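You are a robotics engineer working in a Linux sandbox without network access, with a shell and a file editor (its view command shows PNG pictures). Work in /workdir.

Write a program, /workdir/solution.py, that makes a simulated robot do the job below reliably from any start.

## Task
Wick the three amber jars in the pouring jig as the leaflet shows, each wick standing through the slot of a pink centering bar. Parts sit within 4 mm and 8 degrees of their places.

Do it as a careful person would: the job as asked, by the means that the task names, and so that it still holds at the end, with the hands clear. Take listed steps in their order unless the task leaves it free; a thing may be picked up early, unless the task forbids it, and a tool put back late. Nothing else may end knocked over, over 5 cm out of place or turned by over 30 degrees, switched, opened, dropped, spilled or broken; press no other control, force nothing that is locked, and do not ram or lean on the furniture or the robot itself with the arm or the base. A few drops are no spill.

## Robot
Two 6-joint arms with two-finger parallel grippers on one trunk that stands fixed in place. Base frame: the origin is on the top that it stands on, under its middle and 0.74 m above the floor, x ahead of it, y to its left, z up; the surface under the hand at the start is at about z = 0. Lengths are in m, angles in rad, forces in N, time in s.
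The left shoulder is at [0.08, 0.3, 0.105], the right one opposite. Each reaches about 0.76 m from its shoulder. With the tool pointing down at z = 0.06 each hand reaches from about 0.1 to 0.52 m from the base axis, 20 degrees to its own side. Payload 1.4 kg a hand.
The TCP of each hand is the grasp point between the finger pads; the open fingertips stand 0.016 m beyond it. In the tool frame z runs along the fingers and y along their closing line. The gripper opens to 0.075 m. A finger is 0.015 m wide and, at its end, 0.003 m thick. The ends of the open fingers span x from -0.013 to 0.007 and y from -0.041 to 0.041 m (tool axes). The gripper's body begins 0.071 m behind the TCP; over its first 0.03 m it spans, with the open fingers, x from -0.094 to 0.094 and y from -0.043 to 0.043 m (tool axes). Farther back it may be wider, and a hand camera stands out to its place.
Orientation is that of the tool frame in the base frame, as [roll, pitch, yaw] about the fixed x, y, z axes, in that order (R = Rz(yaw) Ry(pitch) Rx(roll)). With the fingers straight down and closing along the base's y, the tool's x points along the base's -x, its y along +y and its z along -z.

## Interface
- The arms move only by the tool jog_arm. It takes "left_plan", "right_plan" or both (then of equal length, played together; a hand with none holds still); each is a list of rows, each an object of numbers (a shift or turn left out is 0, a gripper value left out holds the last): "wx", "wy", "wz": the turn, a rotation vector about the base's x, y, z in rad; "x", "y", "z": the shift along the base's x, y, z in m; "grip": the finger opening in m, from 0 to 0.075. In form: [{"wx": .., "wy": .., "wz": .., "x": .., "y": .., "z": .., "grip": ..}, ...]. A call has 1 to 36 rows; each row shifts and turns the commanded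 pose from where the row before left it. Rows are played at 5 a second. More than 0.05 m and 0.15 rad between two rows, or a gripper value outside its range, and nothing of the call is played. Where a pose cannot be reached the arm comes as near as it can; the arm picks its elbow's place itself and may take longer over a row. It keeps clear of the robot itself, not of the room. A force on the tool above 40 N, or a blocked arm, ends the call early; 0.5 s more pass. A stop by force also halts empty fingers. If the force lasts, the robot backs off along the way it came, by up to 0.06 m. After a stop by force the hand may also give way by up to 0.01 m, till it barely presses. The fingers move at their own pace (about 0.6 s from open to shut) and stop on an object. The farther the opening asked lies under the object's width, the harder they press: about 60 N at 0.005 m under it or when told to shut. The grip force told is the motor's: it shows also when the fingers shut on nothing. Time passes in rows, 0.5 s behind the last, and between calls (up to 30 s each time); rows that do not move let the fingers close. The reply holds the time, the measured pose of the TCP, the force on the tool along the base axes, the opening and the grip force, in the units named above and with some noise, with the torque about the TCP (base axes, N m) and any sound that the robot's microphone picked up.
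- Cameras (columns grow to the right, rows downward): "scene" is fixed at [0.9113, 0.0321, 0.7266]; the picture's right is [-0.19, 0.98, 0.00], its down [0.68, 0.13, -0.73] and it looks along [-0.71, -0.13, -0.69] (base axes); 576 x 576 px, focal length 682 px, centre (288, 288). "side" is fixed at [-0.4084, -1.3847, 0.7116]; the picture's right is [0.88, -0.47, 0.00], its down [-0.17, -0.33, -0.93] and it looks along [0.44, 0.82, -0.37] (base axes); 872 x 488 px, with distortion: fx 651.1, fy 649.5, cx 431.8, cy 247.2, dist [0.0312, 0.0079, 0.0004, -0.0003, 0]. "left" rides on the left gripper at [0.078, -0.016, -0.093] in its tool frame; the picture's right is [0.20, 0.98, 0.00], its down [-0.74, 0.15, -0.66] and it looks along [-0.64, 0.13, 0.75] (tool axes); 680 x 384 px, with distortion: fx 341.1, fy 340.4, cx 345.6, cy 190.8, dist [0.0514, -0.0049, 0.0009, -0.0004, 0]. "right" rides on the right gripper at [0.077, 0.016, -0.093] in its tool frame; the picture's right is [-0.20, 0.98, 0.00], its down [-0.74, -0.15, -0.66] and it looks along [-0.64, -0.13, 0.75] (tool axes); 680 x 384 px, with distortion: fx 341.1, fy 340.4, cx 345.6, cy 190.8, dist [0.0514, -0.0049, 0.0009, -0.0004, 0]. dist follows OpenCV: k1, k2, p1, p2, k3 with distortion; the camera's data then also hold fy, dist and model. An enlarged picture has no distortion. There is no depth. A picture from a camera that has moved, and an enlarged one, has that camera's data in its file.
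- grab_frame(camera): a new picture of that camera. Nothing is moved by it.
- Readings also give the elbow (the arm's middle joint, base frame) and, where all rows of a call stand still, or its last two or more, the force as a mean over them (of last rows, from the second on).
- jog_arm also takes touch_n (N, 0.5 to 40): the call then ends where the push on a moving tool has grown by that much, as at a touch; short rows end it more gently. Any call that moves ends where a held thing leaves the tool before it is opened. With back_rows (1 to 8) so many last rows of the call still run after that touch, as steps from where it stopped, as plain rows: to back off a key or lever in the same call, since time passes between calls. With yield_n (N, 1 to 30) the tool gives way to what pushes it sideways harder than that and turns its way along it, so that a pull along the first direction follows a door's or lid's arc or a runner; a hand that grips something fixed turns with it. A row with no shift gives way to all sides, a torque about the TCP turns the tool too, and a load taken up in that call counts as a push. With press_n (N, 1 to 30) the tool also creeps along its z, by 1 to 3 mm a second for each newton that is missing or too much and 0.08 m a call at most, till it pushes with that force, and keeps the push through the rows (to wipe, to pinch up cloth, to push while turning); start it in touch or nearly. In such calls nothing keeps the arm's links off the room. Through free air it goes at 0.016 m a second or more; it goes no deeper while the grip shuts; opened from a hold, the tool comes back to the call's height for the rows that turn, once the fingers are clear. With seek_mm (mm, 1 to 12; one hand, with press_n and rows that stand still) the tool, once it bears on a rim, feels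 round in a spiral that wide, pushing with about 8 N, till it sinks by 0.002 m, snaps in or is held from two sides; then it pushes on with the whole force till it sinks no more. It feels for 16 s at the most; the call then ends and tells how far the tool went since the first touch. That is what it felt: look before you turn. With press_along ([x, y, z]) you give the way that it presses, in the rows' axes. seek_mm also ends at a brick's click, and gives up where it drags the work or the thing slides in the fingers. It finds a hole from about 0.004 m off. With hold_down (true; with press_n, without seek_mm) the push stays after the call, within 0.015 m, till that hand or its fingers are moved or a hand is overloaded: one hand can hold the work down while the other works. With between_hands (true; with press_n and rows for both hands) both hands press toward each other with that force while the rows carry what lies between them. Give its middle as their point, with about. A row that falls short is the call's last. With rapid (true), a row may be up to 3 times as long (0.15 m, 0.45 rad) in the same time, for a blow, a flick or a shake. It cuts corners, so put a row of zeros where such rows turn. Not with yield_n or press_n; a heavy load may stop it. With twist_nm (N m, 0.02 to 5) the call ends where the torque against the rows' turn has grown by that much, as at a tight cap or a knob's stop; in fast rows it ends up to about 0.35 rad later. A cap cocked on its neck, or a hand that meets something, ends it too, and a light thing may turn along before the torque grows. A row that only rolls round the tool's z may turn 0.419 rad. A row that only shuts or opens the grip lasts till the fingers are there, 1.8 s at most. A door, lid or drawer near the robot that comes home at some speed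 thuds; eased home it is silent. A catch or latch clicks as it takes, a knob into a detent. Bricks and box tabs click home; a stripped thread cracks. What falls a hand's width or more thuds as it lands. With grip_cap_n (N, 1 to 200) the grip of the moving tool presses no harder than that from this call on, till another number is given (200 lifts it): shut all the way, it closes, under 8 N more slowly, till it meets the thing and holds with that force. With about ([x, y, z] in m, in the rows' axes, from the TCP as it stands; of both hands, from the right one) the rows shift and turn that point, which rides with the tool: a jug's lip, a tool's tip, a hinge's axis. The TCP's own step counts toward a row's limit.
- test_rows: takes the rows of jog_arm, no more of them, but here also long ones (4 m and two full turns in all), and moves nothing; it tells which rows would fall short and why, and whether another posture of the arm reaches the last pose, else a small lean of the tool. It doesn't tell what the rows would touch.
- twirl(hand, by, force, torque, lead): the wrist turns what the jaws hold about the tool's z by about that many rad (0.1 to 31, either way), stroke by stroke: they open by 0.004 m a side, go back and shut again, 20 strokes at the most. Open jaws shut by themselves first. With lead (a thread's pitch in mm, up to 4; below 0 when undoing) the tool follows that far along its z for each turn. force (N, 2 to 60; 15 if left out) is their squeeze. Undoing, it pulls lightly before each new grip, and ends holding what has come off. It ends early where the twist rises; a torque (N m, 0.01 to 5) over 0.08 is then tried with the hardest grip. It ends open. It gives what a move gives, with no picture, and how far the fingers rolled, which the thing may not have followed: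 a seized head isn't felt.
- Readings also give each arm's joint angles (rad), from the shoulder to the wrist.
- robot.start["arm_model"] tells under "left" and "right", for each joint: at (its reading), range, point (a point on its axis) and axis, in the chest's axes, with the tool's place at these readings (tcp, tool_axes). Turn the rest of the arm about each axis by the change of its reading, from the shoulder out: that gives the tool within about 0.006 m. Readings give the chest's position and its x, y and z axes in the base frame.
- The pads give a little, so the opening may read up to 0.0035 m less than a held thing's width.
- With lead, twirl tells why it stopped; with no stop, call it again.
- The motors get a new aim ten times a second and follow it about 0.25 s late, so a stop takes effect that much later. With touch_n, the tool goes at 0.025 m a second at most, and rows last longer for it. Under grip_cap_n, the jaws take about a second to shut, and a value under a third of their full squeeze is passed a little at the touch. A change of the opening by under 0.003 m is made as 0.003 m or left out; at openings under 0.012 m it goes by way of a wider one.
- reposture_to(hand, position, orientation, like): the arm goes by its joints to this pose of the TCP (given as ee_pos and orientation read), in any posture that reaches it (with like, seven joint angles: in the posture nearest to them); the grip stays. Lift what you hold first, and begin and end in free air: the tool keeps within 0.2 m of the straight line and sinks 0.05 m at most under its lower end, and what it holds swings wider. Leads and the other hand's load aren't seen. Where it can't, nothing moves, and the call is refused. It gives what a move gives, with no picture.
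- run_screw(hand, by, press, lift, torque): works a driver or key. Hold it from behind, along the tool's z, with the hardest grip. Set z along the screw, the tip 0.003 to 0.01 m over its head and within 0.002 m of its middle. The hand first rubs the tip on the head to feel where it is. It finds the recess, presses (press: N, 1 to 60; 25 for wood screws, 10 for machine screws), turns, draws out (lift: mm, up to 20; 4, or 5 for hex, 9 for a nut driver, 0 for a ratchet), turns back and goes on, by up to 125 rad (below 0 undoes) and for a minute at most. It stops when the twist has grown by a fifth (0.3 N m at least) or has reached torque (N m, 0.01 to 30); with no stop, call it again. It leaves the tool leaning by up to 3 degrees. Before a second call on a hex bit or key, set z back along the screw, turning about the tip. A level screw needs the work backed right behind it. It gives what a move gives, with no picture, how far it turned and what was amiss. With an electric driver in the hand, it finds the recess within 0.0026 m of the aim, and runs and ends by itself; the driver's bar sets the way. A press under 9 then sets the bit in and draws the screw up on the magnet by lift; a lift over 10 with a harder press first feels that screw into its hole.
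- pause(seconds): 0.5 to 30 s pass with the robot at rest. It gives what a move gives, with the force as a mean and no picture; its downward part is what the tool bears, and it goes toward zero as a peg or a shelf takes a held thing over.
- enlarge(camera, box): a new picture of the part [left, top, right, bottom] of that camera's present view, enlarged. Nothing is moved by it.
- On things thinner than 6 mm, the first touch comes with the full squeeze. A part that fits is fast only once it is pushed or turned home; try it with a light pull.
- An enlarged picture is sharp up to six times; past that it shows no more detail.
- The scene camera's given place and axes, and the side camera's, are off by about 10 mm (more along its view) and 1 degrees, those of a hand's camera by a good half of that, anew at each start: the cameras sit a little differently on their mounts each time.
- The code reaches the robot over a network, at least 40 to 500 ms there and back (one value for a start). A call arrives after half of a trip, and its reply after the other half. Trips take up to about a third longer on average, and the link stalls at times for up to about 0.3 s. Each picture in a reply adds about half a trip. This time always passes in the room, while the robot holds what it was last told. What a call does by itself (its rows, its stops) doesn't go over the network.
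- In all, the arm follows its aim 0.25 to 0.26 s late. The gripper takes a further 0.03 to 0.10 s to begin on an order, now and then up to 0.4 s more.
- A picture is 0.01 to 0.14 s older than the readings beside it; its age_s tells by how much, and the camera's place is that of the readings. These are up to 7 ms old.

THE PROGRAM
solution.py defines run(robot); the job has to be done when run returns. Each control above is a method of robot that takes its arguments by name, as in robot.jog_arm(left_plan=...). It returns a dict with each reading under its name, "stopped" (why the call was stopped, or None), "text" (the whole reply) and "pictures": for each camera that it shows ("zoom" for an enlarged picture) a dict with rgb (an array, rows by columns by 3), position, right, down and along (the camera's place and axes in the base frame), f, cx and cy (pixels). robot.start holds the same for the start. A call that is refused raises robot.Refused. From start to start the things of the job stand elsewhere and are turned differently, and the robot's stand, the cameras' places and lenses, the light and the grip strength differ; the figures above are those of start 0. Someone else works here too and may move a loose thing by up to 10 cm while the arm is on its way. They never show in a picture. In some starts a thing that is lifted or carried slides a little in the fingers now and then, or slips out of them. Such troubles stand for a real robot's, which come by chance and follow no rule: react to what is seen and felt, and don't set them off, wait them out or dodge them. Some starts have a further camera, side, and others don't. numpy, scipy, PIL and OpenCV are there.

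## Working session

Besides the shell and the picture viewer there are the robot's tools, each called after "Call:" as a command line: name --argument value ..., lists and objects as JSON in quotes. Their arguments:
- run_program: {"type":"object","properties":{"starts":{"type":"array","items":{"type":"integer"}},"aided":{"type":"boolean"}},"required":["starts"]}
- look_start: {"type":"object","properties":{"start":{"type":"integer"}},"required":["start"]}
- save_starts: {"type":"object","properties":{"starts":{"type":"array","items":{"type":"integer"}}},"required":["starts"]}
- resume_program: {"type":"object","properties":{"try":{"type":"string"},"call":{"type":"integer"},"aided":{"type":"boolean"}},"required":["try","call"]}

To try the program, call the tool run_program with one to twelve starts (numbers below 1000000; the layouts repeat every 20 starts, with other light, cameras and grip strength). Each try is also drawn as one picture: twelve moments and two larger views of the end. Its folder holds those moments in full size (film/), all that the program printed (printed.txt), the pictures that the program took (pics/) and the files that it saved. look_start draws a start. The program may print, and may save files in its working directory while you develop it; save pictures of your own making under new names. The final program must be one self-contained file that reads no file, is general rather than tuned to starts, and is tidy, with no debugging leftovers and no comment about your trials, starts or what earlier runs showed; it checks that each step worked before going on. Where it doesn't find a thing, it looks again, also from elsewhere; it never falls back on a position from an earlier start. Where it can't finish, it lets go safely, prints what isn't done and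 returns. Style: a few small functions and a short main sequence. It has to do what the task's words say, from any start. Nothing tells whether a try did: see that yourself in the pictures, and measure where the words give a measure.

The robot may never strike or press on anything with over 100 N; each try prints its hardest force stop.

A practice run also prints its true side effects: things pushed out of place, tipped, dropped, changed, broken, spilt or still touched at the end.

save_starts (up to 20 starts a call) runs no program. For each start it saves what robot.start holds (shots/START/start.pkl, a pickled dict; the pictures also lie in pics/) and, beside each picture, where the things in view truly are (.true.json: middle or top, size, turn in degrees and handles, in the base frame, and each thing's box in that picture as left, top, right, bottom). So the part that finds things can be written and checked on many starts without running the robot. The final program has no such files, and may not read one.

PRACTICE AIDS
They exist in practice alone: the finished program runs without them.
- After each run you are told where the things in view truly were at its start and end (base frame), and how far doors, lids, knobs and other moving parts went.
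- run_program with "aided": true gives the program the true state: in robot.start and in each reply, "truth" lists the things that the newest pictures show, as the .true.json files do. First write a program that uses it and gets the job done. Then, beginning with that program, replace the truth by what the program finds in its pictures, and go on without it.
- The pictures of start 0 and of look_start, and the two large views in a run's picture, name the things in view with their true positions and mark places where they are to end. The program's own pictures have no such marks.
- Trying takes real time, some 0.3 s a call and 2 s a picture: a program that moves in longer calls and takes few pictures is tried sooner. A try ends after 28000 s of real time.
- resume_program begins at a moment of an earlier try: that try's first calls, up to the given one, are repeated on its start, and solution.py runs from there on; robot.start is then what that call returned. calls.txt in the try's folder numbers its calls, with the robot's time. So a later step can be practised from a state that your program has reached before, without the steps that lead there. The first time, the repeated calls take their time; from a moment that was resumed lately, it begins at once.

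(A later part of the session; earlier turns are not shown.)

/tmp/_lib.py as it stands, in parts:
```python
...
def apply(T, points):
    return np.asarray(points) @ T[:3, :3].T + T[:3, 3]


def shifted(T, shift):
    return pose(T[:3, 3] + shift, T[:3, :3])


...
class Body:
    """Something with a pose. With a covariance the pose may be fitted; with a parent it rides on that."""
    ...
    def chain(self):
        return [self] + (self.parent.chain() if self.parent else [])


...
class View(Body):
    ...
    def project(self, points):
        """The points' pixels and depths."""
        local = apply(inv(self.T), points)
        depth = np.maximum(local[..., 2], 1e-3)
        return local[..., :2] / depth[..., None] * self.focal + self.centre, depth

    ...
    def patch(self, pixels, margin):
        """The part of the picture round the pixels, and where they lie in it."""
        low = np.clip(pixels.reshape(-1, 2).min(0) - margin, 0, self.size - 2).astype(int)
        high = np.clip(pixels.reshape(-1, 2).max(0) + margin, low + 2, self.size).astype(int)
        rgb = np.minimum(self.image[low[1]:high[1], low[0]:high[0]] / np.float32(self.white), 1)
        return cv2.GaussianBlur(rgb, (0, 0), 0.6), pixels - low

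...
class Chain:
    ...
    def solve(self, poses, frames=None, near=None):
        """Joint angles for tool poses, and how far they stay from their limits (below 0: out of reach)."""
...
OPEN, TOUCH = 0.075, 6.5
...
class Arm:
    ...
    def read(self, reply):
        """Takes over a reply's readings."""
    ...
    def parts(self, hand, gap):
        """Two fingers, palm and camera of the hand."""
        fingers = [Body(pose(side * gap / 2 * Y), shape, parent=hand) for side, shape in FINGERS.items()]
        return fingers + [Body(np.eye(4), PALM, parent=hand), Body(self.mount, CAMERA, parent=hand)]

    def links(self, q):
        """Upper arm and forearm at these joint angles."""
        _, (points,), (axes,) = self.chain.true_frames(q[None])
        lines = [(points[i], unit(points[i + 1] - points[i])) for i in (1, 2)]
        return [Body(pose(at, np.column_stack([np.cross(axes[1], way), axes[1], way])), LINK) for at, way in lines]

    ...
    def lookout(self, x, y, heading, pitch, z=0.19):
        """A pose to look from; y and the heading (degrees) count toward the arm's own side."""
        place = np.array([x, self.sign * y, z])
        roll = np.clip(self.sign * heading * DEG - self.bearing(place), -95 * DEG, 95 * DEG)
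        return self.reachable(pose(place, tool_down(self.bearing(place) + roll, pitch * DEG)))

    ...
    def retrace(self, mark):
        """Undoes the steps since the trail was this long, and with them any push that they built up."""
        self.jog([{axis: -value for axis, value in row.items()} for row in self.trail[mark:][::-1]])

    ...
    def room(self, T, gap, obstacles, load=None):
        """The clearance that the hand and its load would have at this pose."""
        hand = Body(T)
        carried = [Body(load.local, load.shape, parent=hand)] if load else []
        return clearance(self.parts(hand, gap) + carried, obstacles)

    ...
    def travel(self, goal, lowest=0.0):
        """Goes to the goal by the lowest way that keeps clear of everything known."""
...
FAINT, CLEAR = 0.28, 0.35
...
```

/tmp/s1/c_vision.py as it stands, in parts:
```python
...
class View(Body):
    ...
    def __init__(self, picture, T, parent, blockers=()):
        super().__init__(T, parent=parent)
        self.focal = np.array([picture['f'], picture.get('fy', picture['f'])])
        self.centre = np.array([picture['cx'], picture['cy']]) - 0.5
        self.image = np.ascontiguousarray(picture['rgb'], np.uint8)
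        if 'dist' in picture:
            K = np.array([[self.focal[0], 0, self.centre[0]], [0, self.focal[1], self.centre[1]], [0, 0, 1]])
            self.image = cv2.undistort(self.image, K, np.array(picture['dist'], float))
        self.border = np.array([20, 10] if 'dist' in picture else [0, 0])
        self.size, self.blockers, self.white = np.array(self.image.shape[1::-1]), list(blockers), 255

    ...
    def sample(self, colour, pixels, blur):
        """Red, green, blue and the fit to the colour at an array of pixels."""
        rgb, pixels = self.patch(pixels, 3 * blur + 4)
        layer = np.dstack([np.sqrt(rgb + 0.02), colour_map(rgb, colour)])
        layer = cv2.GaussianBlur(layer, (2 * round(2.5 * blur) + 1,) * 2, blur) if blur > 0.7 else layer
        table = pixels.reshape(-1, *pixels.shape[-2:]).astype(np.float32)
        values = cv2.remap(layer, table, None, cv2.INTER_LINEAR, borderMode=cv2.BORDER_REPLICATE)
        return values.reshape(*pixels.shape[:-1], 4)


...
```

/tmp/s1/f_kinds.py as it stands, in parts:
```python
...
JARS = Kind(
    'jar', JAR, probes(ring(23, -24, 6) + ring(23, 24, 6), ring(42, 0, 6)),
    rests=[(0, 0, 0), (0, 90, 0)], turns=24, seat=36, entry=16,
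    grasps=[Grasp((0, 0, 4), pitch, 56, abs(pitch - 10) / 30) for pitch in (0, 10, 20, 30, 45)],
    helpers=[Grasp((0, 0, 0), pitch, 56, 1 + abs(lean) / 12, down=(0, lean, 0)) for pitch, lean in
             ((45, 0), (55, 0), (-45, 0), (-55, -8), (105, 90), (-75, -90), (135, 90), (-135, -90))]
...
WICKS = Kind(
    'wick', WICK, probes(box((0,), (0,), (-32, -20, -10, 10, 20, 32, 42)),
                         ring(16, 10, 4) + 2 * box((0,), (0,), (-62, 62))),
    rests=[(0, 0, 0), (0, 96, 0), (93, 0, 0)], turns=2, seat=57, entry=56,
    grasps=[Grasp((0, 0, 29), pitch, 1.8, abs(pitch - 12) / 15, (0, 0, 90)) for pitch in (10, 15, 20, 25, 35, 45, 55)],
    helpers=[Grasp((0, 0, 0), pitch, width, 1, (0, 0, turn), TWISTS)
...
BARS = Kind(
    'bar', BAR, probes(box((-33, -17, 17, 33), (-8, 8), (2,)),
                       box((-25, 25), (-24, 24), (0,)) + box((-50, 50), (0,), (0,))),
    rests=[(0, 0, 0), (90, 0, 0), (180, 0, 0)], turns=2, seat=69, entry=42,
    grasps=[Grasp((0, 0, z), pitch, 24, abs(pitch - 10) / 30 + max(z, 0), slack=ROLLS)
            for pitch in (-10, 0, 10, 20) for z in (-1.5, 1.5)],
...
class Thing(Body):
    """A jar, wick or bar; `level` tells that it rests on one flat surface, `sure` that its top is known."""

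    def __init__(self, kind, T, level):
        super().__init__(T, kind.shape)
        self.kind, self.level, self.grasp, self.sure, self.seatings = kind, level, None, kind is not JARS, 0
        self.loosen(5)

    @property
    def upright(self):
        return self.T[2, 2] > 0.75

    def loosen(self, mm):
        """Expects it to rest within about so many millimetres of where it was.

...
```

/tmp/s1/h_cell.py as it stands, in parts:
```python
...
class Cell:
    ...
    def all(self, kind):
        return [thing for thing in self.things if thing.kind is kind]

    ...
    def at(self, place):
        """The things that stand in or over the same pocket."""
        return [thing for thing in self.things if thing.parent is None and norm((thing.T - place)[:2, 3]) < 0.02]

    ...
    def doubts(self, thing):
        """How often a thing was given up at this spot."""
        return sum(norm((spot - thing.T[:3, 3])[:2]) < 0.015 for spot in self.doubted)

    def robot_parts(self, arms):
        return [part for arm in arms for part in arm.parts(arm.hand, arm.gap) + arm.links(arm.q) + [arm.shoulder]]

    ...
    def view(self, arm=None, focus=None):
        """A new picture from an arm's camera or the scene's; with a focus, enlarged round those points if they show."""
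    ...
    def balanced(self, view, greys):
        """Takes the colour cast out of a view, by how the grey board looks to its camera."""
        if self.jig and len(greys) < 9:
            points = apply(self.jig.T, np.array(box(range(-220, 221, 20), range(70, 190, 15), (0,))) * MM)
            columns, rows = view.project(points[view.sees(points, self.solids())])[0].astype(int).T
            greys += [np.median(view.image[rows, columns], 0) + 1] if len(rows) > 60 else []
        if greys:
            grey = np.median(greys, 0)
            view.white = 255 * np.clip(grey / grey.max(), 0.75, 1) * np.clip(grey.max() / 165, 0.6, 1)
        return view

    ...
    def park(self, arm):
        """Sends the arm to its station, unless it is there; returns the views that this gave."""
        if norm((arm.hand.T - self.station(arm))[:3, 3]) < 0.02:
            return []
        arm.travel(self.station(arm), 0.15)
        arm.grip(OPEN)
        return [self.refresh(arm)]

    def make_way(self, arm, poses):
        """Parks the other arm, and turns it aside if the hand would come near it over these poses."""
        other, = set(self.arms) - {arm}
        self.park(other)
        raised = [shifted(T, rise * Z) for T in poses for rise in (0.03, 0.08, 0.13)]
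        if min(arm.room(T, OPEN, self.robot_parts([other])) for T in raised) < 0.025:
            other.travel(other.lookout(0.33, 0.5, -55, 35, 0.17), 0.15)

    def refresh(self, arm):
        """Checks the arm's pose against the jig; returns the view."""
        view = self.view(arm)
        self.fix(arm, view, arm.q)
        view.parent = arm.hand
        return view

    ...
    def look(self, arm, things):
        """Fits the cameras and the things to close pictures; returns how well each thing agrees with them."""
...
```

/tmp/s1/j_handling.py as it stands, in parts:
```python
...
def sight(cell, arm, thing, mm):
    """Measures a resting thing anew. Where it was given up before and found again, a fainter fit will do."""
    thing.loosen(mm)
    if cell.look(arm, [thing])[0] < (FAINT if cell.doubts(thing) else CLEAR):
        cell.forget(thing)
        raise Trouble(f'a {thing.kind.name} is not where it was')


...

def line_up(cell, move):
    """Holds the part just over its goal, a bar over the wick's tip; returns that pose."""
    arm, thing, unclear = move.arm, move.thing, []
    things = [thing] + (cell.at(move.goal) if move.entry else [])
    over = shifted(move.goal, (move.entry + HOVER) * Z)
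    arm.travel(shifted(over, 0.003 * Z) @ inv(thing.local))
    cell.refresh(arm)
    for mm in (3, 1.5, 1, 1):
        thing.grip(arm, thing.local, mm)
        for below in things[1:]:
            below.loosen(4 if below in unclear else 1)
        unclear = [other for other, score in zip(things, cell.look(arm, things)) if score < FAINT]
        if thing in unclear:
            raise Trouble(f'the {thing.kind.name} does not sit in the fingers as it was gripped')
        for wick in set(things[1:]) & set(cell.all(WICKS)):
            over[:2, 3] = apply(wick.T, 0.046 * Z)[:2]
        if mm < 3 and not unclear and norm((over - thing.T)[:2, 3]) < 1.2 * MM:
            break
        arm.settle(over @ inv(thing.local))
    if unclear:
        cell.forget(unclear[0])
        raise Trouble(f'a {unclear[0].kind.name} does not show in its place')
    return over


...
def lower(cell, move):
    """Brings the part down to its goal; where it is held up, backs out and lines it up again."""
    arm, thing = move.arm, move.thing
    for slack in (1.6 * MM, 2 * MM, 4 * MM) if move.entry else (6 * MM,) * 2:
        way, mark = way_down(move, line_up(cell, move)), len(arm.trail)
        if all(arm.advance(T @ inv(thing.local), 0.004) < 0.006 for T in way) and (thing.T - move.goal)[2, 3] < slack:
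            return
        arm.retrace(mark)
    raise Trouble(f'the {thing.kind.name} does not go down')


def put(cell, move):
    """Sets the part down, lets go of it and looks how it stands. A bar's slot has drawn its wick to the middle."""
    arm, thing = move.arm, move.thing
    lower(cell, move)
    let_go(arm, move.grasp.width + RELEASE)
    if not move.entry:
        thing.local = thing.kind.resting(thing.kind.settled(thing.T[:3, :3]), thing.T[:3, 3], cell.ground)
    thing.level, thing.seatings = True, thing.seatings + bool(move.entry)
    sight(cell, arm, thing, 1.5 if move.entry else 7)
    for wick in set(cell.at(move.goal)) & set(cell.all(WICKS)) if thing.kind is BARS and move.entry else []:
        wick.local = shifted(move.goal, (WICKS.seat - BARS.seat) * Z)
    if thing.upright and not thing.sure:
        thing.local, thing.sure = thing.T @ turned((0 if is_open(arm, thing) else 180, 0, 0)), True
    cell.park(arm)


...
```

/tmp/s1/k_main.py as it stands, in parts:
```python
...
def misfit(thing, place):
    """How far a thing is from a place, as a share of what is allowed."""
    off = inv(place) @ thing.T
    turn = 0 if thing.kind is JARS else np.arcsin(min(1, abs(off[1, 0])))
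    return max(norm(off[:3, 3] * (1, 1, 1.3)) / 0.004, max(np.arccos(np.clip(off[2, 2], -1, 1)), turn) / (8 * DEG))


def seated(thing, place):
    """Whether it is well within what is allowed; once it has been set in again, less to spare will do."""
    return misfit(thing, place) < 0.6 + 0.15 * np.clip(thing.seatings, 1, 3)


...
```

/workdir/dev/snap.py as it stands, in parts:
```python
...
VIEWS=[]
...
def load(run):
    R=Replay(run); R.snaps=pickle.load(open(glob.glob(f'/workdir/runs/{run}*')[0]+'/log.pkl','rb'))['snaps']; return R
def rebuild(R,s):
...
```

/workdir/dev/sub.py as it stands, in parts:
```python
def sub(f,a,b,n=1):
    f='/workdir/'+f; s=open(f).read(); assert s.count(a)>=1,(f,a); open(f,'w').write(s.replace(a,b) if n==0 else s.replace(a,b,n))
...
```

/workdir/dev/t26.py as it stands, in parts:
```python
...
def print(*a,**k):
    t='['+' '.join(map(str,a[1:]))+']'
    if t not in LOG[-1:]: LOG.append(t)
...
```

```bash
cd /workdir && python3 - <<'E'
import sys; sys.path.insert(0,'dev')
from sub import *
sub('src/h_cell.py','''        """Parks the other arm, and turns it aside if the hand would come near it over these poses."""
        other, = set(self.arms) - {arm}
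        self.park(other)
        raised = [shifted(T, rise * Z) for T in poses for rise in (0.03, 0.08, 0.13)]
        if min(arm.room(T, OPEN, self.robot_parts([other])) for T in raised) < 0.025:
            other.travel(other.lookout(0.33, 0.5, -55, 35, 0.17), 0.15)
''','''        """Parks the other arm, or turns it aside if the hand would come near its station over these poses."""
        other, = set(self.arms) - {arm}
        station, aside = self.station(other), other.lookout(0.33, 0.5, -55, 35, 0.17)
        parked = other.parts(Body(station), OPEN) + other.links(other.chain.solve(station)[0][0])
        if min(arm.room(shifted(T, rise * Z), OPEN, parked) for T in poses for rise in (0.03, 0.08, 0.13)) > 0.025:
            self.park(other)
        elif norm((other.hand.T - aside)[:3, 3]) > 0.02:
            other.travel(aside, 0.15)
''')
sub('src/j_handling.py','''    arm.travel(shifted(over, 0.003 * Z) @ inv(thing.local))
    cell.refresh(arm)
''','''    arm.travel(shifted(over, 0.003 * Z) @ inv(thing.local))
    cell.make_way(arm, [move.goal @ move.grasp.T])
    cell.refresh(arm)
''')
sub('src/j_handling.py','''    """Measures a resting thing anew. Where it was given up before and found again, a fainter fit will do."""
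    thing.loosen(mm)
    if cell.look(arm, [thing])[0] < (FAINT if cell.doubts(thing) else CLEAR):''','''    """Measures a resting thing anew. A fainter fit will do where it was just set in, or was lost and found again."""
    thing.loosen(mm)
    if cell.look(arm, [thing])[0] < (FAINT if mm < 2 or cell.doubts(thing) else CLEAR):''')
sub('src/j_handling.py','''def line_up(cell, move):''','''def threaded(cell, move):
    """The wick that the move brings a bar down on, in a list that is empty for other moves."""
    return [thing for thing in cell.at(move.goal) if thing.kind is WICKS and move.thing.kind is BARS and move.entry]


def line_up(cell, move):''')
sub('src/j_handling.py','''        for wick in set(things[1:]) & set(cell.all(WICKS)):
''','''        for wick in threaded(cell, move):
''')
sub('src/j_handling.py','''    for wick in set(cell.at(move.goal)) & set(cell.all(WICKS)) if thing.kind is BARS and move.entry else []:
''','''    for wick in threaded(cell, move):
''')
sub('src/j_handling.py','''        arm.retrace(mark)
    raise Trouble''','''        arm.retrace(mark)
    for wick in threaded(cell, move):
        wick.pushed = True
    raise Trouble''')
sub('src/j_handling.py','''    thing.level, thing.seatings = True, thing.seatings + bool(move.entry)
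''','''    thing.level, thing.pushed, thing.seatings = True, False, thing.seatings + bool(move.entry)
''')
sub('src/f_kinds.py','''    """A jar, wick or bar; `level` tells that it rests on one flat surface, `sure` that its top is known."""

    def __init__(self, kind, T, level):
        super().__init__(T, kind.shape)
        self.kind, self.level, self.grasp, self.sure, self.seatings = kind, level, None, kind is not JARS, 0
''','''    """A jar, wick or bar.

    level: it rests on one flat surface. sure: its top is known. pushed: it has to be set into its place again.
    """

    def __init__(self, kind, T, level):
        super().__init__(T, kind.shape)
        self.kind, self.level, self.sure, self.pushed = kind, level, kind is not JARS, False
        self.grasp, self.seatings = None, 0
''')
sub('src/k_main.py','''    return misfit(thing, place) < 0.6''','''    return not thing.pushed and misfit(thing, place) < 0.6''')
E
awk 'length>120{print FILENAME": "FNR": "length}' src/*.py; grep -n "def at" -A3 src/h_cell.py; cd dev; export OMP_NUM_THREADS=1; (timeout 500 python3 t26.py 1000 1009 > /tmp/a.txt 2>&1 &  timeout 500 python3 t26.py 1010 1019 > /tmp/b.txt 2>&1; wait); cat /tmp/a.txt /tmp/b.txt | cut -c1-200
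```

```text
43:    def at(self, place):
44-        """The things that stand in or over the same pocket."""
45-        return [thing for thing in self.things if thing.parent is None and norm((thing.T - place)[:2, 3]) < 0.02]
46-
1000 30s ok Lj Lj Rj aside Rw Rw Rw Rb Rb Rb* Rb
1001 28s ok Lj Rj Rj Rw Rw Rw Rb Rb Rb* Rb
1002 14s ok Lj Lj Lj Rw Lw Rw Rb Rb Rb
1003 19s ok Rj Lj Rj Rw Lw Rw Rb Rb Lb8 aside
1004 14s ok Lj Lj Lj Rw Lw Lw Rb Rb Rb
1005 15s ok Lj Lj Lj Lw Rw Lw Rb Rb Lb12 aside
1006 15s ok Lj Rj Lj Rw Rw Rw Rb Rb Rb
1007 33s ok Lj Lj Rj Lw Rw Lw Rb Rb Rb* Rb
1008 28s ok Rj Lj Rj aside Rw Rw Rw Rb Rb Rb* Rb
1009 15s ok Lj Rj Lj Rw Lw Rw Rb Rb Lb
1010 17s ok Lj Lj Lj Lw Rw Lw Rb Rb Lb aside
1011 18s ok Lj Lj Lj Lw Rw Lw Rb Lb aside Rb
1012 14s ok Lj Lj Lj Rw Lw Lw Rb Rb Rb
1013 15s ok Lj Lj Lj Lw Rw Lw Rb Rb Lb
1014 14s ok Lj Lj Lj Rw Rw Rw Rb Rb Rb
1015 16s ok Lj Rj Lj Rw Rw Rw Rb Rb Rb
1016 16s ok Lj Lj Lj Lw Rw Lw Rb Rb Rb8
1017 16s ok Lj Lj Rj Lw Rw Lw Lb Rb Rb
1018 17s ok Lj Lj Rj aside Rw Rw Rw Rb Rb Rb
1019 18s ok Lj Lj Rj Lw Lw Rw Rb Lb Rb17
```

```bash
cd /workdir/dev; grep -n "#9[23][0-9]   look" ../runs/032_start183/dbg.txt | cut -c1-200; OMP_NUM_THREADS=1 python3 snap.py 032_start183 694 927; cat t46.py
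```

```text
332:#930   look hand [0.0 -0.0 0.0|-0.0 -0.0 -0.0] | bar 0.24 err(0.7 0.1 -0.1 y0 t0/0 z20) d[1.1 -0.6 1.3|0.1 -0.2 -0.5]
#694   look hand [-0.0 0.0 0.0|0.0 -0.0 0.0] | bar 0.31 err(0.3 -0.1 -0.2 y-0 t1/0 z20) d[0.7 0.3 2.2|-0.9 -0.1 0.1]
from refind import *
import t45, snap
R=load(sys.argv[1]); s=[s for s in R.snaps if s['what']=='find' and s['n']==int(sys.argv[2])][0]; c,vs=state(R,s)
og=snap.guesses
def g(colour,probes,middles,rest,views,others,count):
    r=og(colour,probes,middles,rest,views,others,count)
    if colour==sys.argv[3]: print('hints',[('%.2f'%v,*(apply(inv(c.jig.T),T[:3,3])*1000).round().astype(int).tolist()) for v,T in r])
    return r
snap.guesses=g
for k in KINDS:
    snap.identify=t45.ident if k.shape.colour==sys.argv[3] else t45.oid
    find_in_places(c,k,vs); find(c,k,vs,SPOTS)
    if k.shape.colour==sys.argv[3]: break
VIEWS[:]=vs; tile(show(c,c.all(k)),4,size=(480,290))Traceback (most recent call last):
  File "/workdir/dev/snap.py", line 61, in <module>
    s=[s for s in R.snaps if s['n']==n][0]; c,arm,things=rebuild(R,s)
      ~~~~~~~~~~~~~~~~~~~~~~~~~~~~~~~~~^^^
IndexError: list index out of range
```

```bash
cd /workdir/dev; OMP_NUM_THREADS=1 python3 snap.py 032_start183 694 930
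```

```text
#694   look hand [-0.0 0.0 0.0|0.0 -0.0 0.0] | bar 0.31 err(0.3 -0.1 -0.2 y-0 t1/0 z20) d[0.7 0.3 2.2|-0.9 -0.1 0.1]
#930   look hand [0.0 -0.0 0.0|-0.0 -0.0 -0.0] | bar 0.24 err(0.7 0.1 -0.1 y0 t0/0 z20) d[1.1 -0.6 1.3|0.1 -0.2 -0.5]
```

View /workdir/view/a.png

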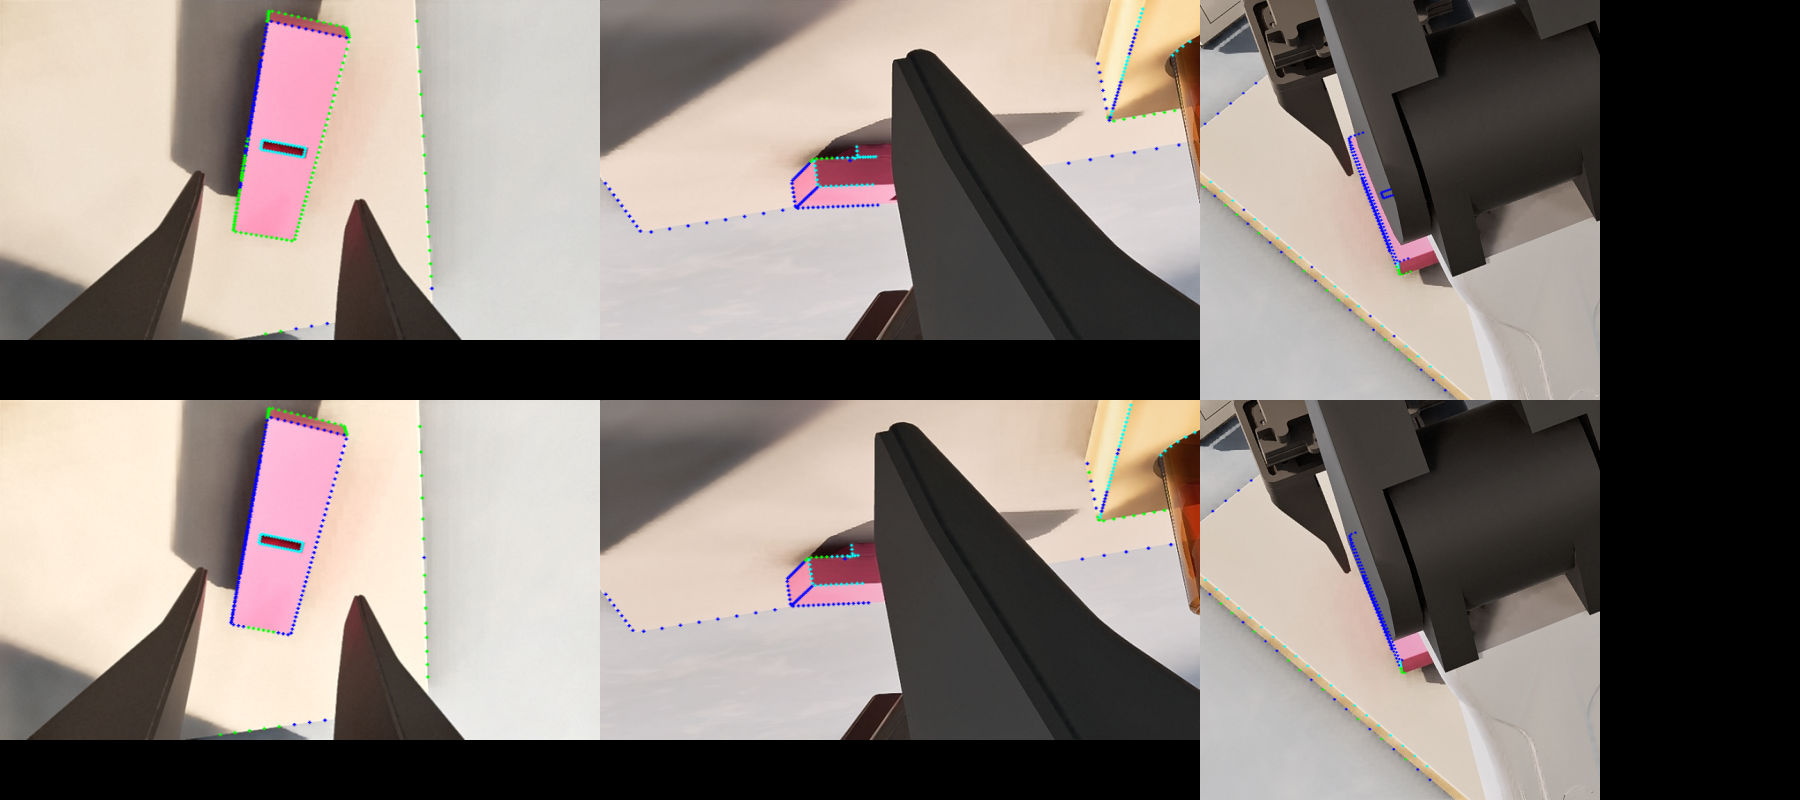

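```bash
cd /workdir/dev; cat looks.py; cat > /tmp/x.py <<'E'
import sys; sys.path.insert(0,'/workdir/dev')
from snap import *
R=load('032_start183'); s=[s for s in R.snaps if s['n']==930][0]; c,arm,things=rebuild(R,s); c.look(arm,things)
for v in VIEWS:
    p=v.project(apply(things[0].T,np.array([[0.02,0,0.008]])))[0][0].astype(int); print(v.white, v.image[p[1],p[0]], v.patch(p[None]*1.0,2)[0][2,2])
import glob
for d in sorted(glob.glob('/workdir/runs/03[0-2]*')):
    s=pickle.load(open(d+'/log.pkl','rb'))['snaps'][-1]; print(d[-3:],*['%d'%np.median(g,0).max() for g in s['greys'].values() if g],end=' | ')
E
OMP_NUM_THREADS=1 python3 /tmp/x.py
```

```text
"""looks.py RUN..: re-runs every look and fix of runs with today's code; error statistics against the truth."""
from snap import *
import snap, time, re, collections
snap.ECHO=False; os.chdir('/tmp')
if os.environ.get('NOWB'): snap.Cell.balanced=lambda s,v,g:v
st=collections.defaultdict(list); t0=time.time(); fails=[]
for run in sys.argv[1:]:
    R=load(run)
    for s in R.snaps:
        if s['what']=='find': continue
        c,arm,things=rebuild(R,s)
        if s['what']=='refresh':
            v=c.view(arm); ok=c.fix(arm,v,arm.q); st['fix'].append([ok]*4); fails+=[] if ok else ['%s:%d'%(run[-2:],s['n'])]; continue
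        sc=c.look(arm,things)
        for t,q in zip(things,sc):
            e=snap._err(c,t); m=re.match(r'err\((\S+) (\S+) (\S+)',e)
            if m:
                d=np.array([float(x) for x in m.groups()]); st[t.kind.name+('-held' if t.parent else '')].append([norm(d[:2]),abs(d[2]),q,norm(d)>2.5])
for k,v in sorted(st.items()):
    v=np.array(v,float); print('%-10s n%d'%(k,len(v)),'ok %d'%v[:,0].sum() if k=='fix' else 'xy mean %.2f p95 %.2f  z mean %.2f p95 %.2f  score mean %.2f p5 %.2f  bad %d'%(v[:,0].mean(),np.percentile(v[:,0],95),v[:,1].mean(),np.percentile(v[:,1],95),v[:,2].mean(),np.percentile(v[:,2],5),v[:,3].sum()))
print('%.0f s'%(time.time()-t0),'unfixed',*fails)
#930   look hand [0.0 -0.0 0.0|-0.0 -0.0 -0.0] | bar 0.24 err(0.7 0.1 -0.1 y0 t0/0 z20) d[1.1 -0.6 1.3|0.1 -0.2 -0.5]
[204.77 187.   176.18] [255 162 200] [1.   0.87 1.  ]
[153.  144.5 144.5] [243 150 181] [1. 1. 1.]
[153.  149.4 151.2] [46 41 37] [0.3  0.27 0.24]
140 199 168 175 | 141 171 172 191 | 143 175 150 158 | 145 157 160 153 | 148 179 198 162 | 152 180 184 185 | 156 186 168 187 | 159 177 175 193 | 162 152 192 119 | 164 169 172 154 | 166 156 155 176 | 167 161 149 163 | 169 156 155 155 | 170 159 119 175 | 171 181 178 172 | 173 159 159 176 | 174 183 180 200 | 175 166 148 151 | 177 174 162 171 | 178 179 140 187 | 180 165 152 185 | 183 85 132 99 | 188 163 145 157 | 199 153 174 181 | 
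```

```bash
cd /workdir; rm -rf /tmp/s0 /tmp/s1 /tmp/s2; cp -r src /tmp/s0; cp -r src /tmp/s1; cp -r src /tmp/s2; python3 - <<'E'
def sub(f,a,b):
    s=open(f).read(); assert a in s,(f,a); open(f,'w').write(s.replace(a,b,1))
for d in ('/tmp/s1','/tmp/s2'):
    sub(d+'/h_cell.py',"view.white = 255 * np.clip(grey / grey.max(), 0.75, 1) * np.clip(grey.max() / 165, 0.6, 1)",
     "view.white = 255 * np.clip(grey / grey.max(), 0.75, 1)"+("\n            view.gain = np.clip(165 / grey.max(), 1, 1.7)" if d[-1]=='1' else ''))
sub('/tmp/s1/c_vision.py',"        self.size, self.blockers, self.white = np.array(self.image.shape[1::-1]), list(blockers), 255","        self.size, self.blockers = np.array(self.image.shape[1::-1]), list(blockers)\n        self.white, self.gain = 255, 1.0")
sub('/tmp/s1/c_vision.py',"np.sqrt(rgb + 0.02)","np.sqrt(rgb * np.float32(self.gain) + 0.02)")
E
cd dev; export OMP_NUM_THREADS=1; ls -d ../runs/*207* ../runs/*start63 ../runs/*start80; A="032_start183 031_start170 031_start162 027_start207"
(SRC=/tmp/s0 python3 looks.py $A > /tmp/a.txt 2>&1; SRC=/tmp/s2 python3 looks.py $A > /tmp/c.txt 2>&1 ) & SRC=/tmp/s1 python3 looks.py $A > /tmp/b.txt 2>&1; wait; cat /tmp/a.txt /tmp/b.txt /tmp/c.txt
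```

```text
../runs/022_start80
../runs/023_start80
../runs/025_start63
../runs/026_start207
../runs/027_start207
bar        n60 xy mean 0.49 p95 0.83  z mean 0.23 p95 0.60  score mean 0.73 p5 0.37  bad 0
bar-held   n46 xy mean 0.72 p95 1.58  z mean 0.41 p95 0.95  score mean 0.64 p5 0.50  bad 2
fix        n168 ok 126
jar        n131 xy mean 0.53 p95 1.00  z mean 0.31 p95 0.90  score mean 0.93 p5 0.71  bad 1
jar-held   n29 xy mean 0.55 p95 1.08  z mean 0.88 p95 1.30  score mean 0.82 p5 0.72  bad 0
wick       n98 xy mean 1.49 p95 6.59  z mean 0.41 p95 1.50  score mean 0.71 p5 0.32  bad 18
wick-held  n29 xy mean 0.62 p95 1.21  z mean 0.45 p95 1.32  score mean 0.70 p5 0.56  bad 1
148 s unfixed 83:149 83:202 83:261 83:326 83:342 83:391 83:406 83:680 83:769 83:875 83:891 83:963 83:976 83:977 70:81 70:100 70:110 70:152 70:170 70:193 70:248 70:303 70:361 70:486 62:37 62:83 62:128 62:146 62:209 62:256 62:310 62:365 62:605 07:37 07:84 07:127 07:175 07:232 07:287 07:345 07:564 07:586
bar        n60 xy mean 0.51 p95 1.11  z mean 0.21 p95 0.51  score mean 0.79 p5 0.68  bad 0
bar-held   n46 xy mean 0.82 p95 2.03  z mean 0.46 p95 1.20  score mean 0.72 p5 0.57  bad 2
fix        n168 ok 130
jar        n131 xy mean 0.53 p95 0.96  z mean 0.32 p95 0.90  score mean 0.94 p5 0.69  bad 1
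jar-held   n29 xy mean 0.55 p95 1.04  z mean 0.90 p95 1.30  score mean 0.81 p5 0.72  bad 0
wick       n98 xy mean 1.47 p95 6.61  z mean 0.36 p95 1.31  score mean 0.71 p5 0.32  bad 18
wick-held  n29 xy mean 0.60 p95 1.19  z mean 0.40 p95 1.04  score mean 0.72 p5 0.58  bad 0
147 s unfixed 83:149 83:202 83:261 83:326 83:342 83:391 83:406 83:680 83:769 83:977 70:81 70:100 70:110 70:152 70:170 70:193 70:248 70:303 70:361 70:486 62:37 62:83 62:128 62:146 62:209 62:256 62:310 62:365 62:605 07:37 07:84 07:127 07:175 07:232 07:287 07:345 07:564 07:586
bar        n60 xy mean 0.51 p95 1.11  z mean 0.21 p95 0.51  score mean 0.78 p5 0.67  bad 0
bar-held   n46 xy mean 0.82 p95 2.03  z mean 0.45 p95 1.20  score mean 0.71 p5 0.57  bad 2
fix        n168 ok 130
jar        n131 xy mean 0.53 p95 0.96  z mean 0.32 p95 0.90  score mean 0.94 p5 0.69  bad 1
jar-held   n29 xy mean 0.54 p95 1.02  z mean 0.91 p95 1.30  score mean 0.81 p5 0.72  bad 0
wick       n98 xy mean 1.47 p95 6.61  z mean 0.37 p95 1.31  score mean 0.71 p5 0.32  bad 18
wick-held  n29 xy mean 0.60 p95 1.16  z mean 0.40 p95 1.04  score mean 0.71 p5 0.57  bad 0
156 s unfixed 83:149 83:202 83:261 83:326 83:342 83:391 83:406 83:680 83:769 83:977 70:81 70:100 70:110 70:152 70:170 70:193 70:248 70:303 70:361 70:486 62:37 62:83 62:128 62:146 62:209 62:256 62:310 62:365 62:605 07:37 07:84 07:127 07:175 07:232 07:287 07:345 07:564 07:586
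```

```bash
cd /workdir/dev; export OMP_NUM_THREADS=1; A="032_start183 031_start170 031_start162 027_start207 023_start80 025_start63 032_start178 025_start37"
SRC=/tmp/s0 timeout 570 python3 refind.py $A > /tmp/a.txt 2>&1 & SRC=/tmp/s2 timeout 570 python3 refind.py $A > /tmp/b.txt 2>&1; wait; cut -c1-150 /tmp/a.txt; echo;  cut -c1-150 /tmp/b.txt
```

```text
2_start183 36 11v 49s  -> 9 
2_start183 323 7v 9s wick(z69 t0) -> 9 wick FAR(188 -107 21) 
2_start183 384 5v 10s wick(z69 t0) -> 9 wick FAR(188 -103 21) 
2_start183 389 5v 0s wick(z69 t0) -> 9 wick err(1.4 5.4 0.4 y-20 t0/0 z69) 
2_start183 690 7v 5s bar(z20 t0) -> 9 bar err(1.1 -0.1 -2.4 y-0 t1/0 z20) 
2_start183 767 6v 3s bar(z20 t0) -> 9 bar err(0.4 -0.9 -0.4 y1 t1/0 z20) 
2_start183 872 12v 6s bar(z20 t0) -> 9 bar err(0.0 1.1 -1.4 y1 t1/0 z20) 
2_start183 941 6v 3s bar(z20 t0) -> 9 bar err(1.0 -0.5 -0.8 y0 t1/0 z20) 
2_start183 986 7v 6s bar(z20 t0) -> 9 bar err(0.0 -0.9 -0.4 y-0 t1/0 z20) 
1_start170 36 11v 57s  -> 9 
1_start170 109 7v 6s jar(z31 t97) -> 9 jar err(0.6 1.5 0.2 t98/97 z31) 
1_start162 36 11v 57s  -> 9 
1_start162 155 7v 9s jar(z40 t90) -> 9 jar err(0.4 -1.3 -0.0 t90/90 z40) 
7_start207 36 11v 59s  -> 9 
3_start80 36 11v 59s  -> 9 
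3_start80 442 6v 3s bar(z20 t0) -> 9 bar err(1.0 0.8 -0.3 y-0 t1/0 z20) 
5_start63 35 11v 60s  -> 8 MISSING 
5_start63 105 11v 10s jar(z30 t0) -> 9 jar err(-0.9 -0.7 -0.0 t6/0 z30) 
5_start63 405 6v 7s bar(z20 t0) -> 9 bar err(0.2 0.3 0.3 y-0 t0/0 z20) 
2_start178 35 11v 50s  -> 9 
2_start178 48 6v 6s jar(z42 t0) -> 9 jar FAR(317 91 41) 
5_start37 34 11v 52s  -> 9 

2_start183 36 11v 46s  -> 9 
2_start183 323 7v 1s wick(z69 t0) -> 9 wick err(-0.1 0.5 -0.7 y-3 t1/0 z69) 
2_start183 384 5v 0s wick(z69 t0) -> 9 wick err(-0.1 0.0 -0.7 y1 t1/0 z69) 
2_start183 389 5v 0s wick(z69 t0) -> 9 wick err(-0.3 -0.1 -0.8 y1 t1/0 z69) 
2_start183 690 7v 4s bar(z20 t0) -> 9 bar err(1.1 -0.0 -2.3 y-0 t1/0 z20) 
2_start183 767 6v 4s bar(z20 t0) -> 9 bar err(0.5 -0.9 -0.6 y1 t0/0 z20) 
2_start183 872 12v 9s bar(z20 t0) -> 9 bar err(0.1 1.2 -1.3 y0 t0/0 z20) 
2_start183 941 6v 6s bar(z20 t0) -> 9 bar err(1.0 -0.5 -0.7 y0 t0/0 z20) 
2_start183 986 7v 6s bar(z20 t0) -> 9 bar err(-0.0 -0.9 -0.4 y-0 t1/0 z20) 
1_start170 36 11v 55s  -> 9 
1_start170 109 7v 6s jar(z31 t97) -> 9 jar err(0.6 1.5 0.2 t98/97 z31) 
1_start162 36 11v 54s  -> 9 
1_start162 155 7v 10s jar(z40 t90) -> 9 jar err(0.3 -1.3 0.0 t90/90 z40) 
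7_start207 36 11v 60s  -> 9 
3_start80 36 11v 56s  -> 9 
3_start80 442 6v 2s bar(z20 t0) -> 9 bar err(1.0 0.8 -0.3 y-0 t1/0 z20) 
5_start63 35 11v 58s  -> 8 MISSING 
5_start63 105 11v 11s jar(z30 t0) -> 9 jar err(-1.0 -0.7 -0.0 t6/0 z30) 
5_start63 405 6v 7s bar(z20 t0) -> 9 bar err(0.2 0.3 0.2 y-0 t0/0 z20) 
2_start178 35 11v 51s  -> 9 
2_start178 48 6v 9s jar(z42 t0) -> 9 jar FAR(317 92 41) 
5_start37 34 11v 53s  -> 9 
```

```bash
cd /workdir; cp /tmp/s2/h_cell.py src/h_cell.py; diff -r src /tmp/s2; grep -v "fix\|settle" runs/032_start178/dbg.txt | sed -n 5,18p | cut -c1-170; python3 dev/trace.py 032_start178 | sed -n 9,14p; ./build.sh dev/logger.py dev/recorder.py
```

```text
#35 FIND jar 0 -> 3 err(0.2 -0.5 0.8 t1/0 z42) err(0.3 0.2 -0.3 t0/0 z42) err(0.4 0.4 -0.6 t0/0 z42)
#35 FIND wick 0 -> 3 err(0.3 0.2 -0.0 y-2 t0/0 z58) err(0.4 0.4 -0.8 y-4 t0/0 z58) err(0.1 0.1 -0.1 y-1 t0/0 z58)
#35 FIND bar 0 -> 3 err(0.0 -0.3 -0.1 y0 t0/0 z20) err(-0.1 0.0 -0.9 y-0 t0/0 z8) err(0.3 -0.1 -0.4 y0 t0/0 z20)
#35 PLAN left jar [278. 145.  41.] -> [274. -56.  48.]  g1 cost 0.8
#35   grip 74.0 -> 75.0 [0.0 0.0 0.0|-0.0 -0.0 0.0]
#38   look hand [0.0 0.0 -0.0|0.0 0.0 -0.0] | jar 0.19 FAR(291 132 40) d[1.5 5.1 -1.2|-0.1 -0.1 0.0]
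TROUBLE a jar is not where it was
#44   grip 75.0 -> 75.0 [-0.0 0.0 0.0|-0.0 0.0 -0.0]
#48 FIND jar 2 -> 3 err(-6.4 8.5 5.9 t21/0 z42)
#48 PLAN left jar [298. 140.  48.] -> [274. -56.  48.]  g1 cost 0.8
#48   grip 74.0 -> 75.0 [-0.0 0.0 0.0|-0.0 0.0 0.0]
#51   look hand [-0.1 0.2 -0.1|0.1 0.0 0.0] | jar 0.59 err(-0.4 0.0 0.5 t1/0 z42) d[-1.8 -8.5 -7.8|15.2 11.9 -0.0]
#54   look hand [-0.1 -0.3 -0.2|-0.0 -0.0 0.1] | jar 0.61 err(0.9 -0.3 0.3 t2/0 z42) d[0.8 -1.0 -0.3|2.1 2.1 -0.0]
#56 #62   advance short -0.5 [0.1 0.5 0.5|0.0 0.0 -0.1]
#3 bar [448 -62  20] yaw 79.0 tilt 0
#36 jar [312 117  42] yaw -90.0 tilt 0
#65 jar [278 -69  74] yaw -112.0 tilt 1
#71 jar [281 -70  73] yaw -113.0 tilt 1
#86 jar [280 -70  48] yaw -112.0 tilt 0
#117 jar [279  20  75] yaw 140.0 tilt 1
1827 solution.py
```

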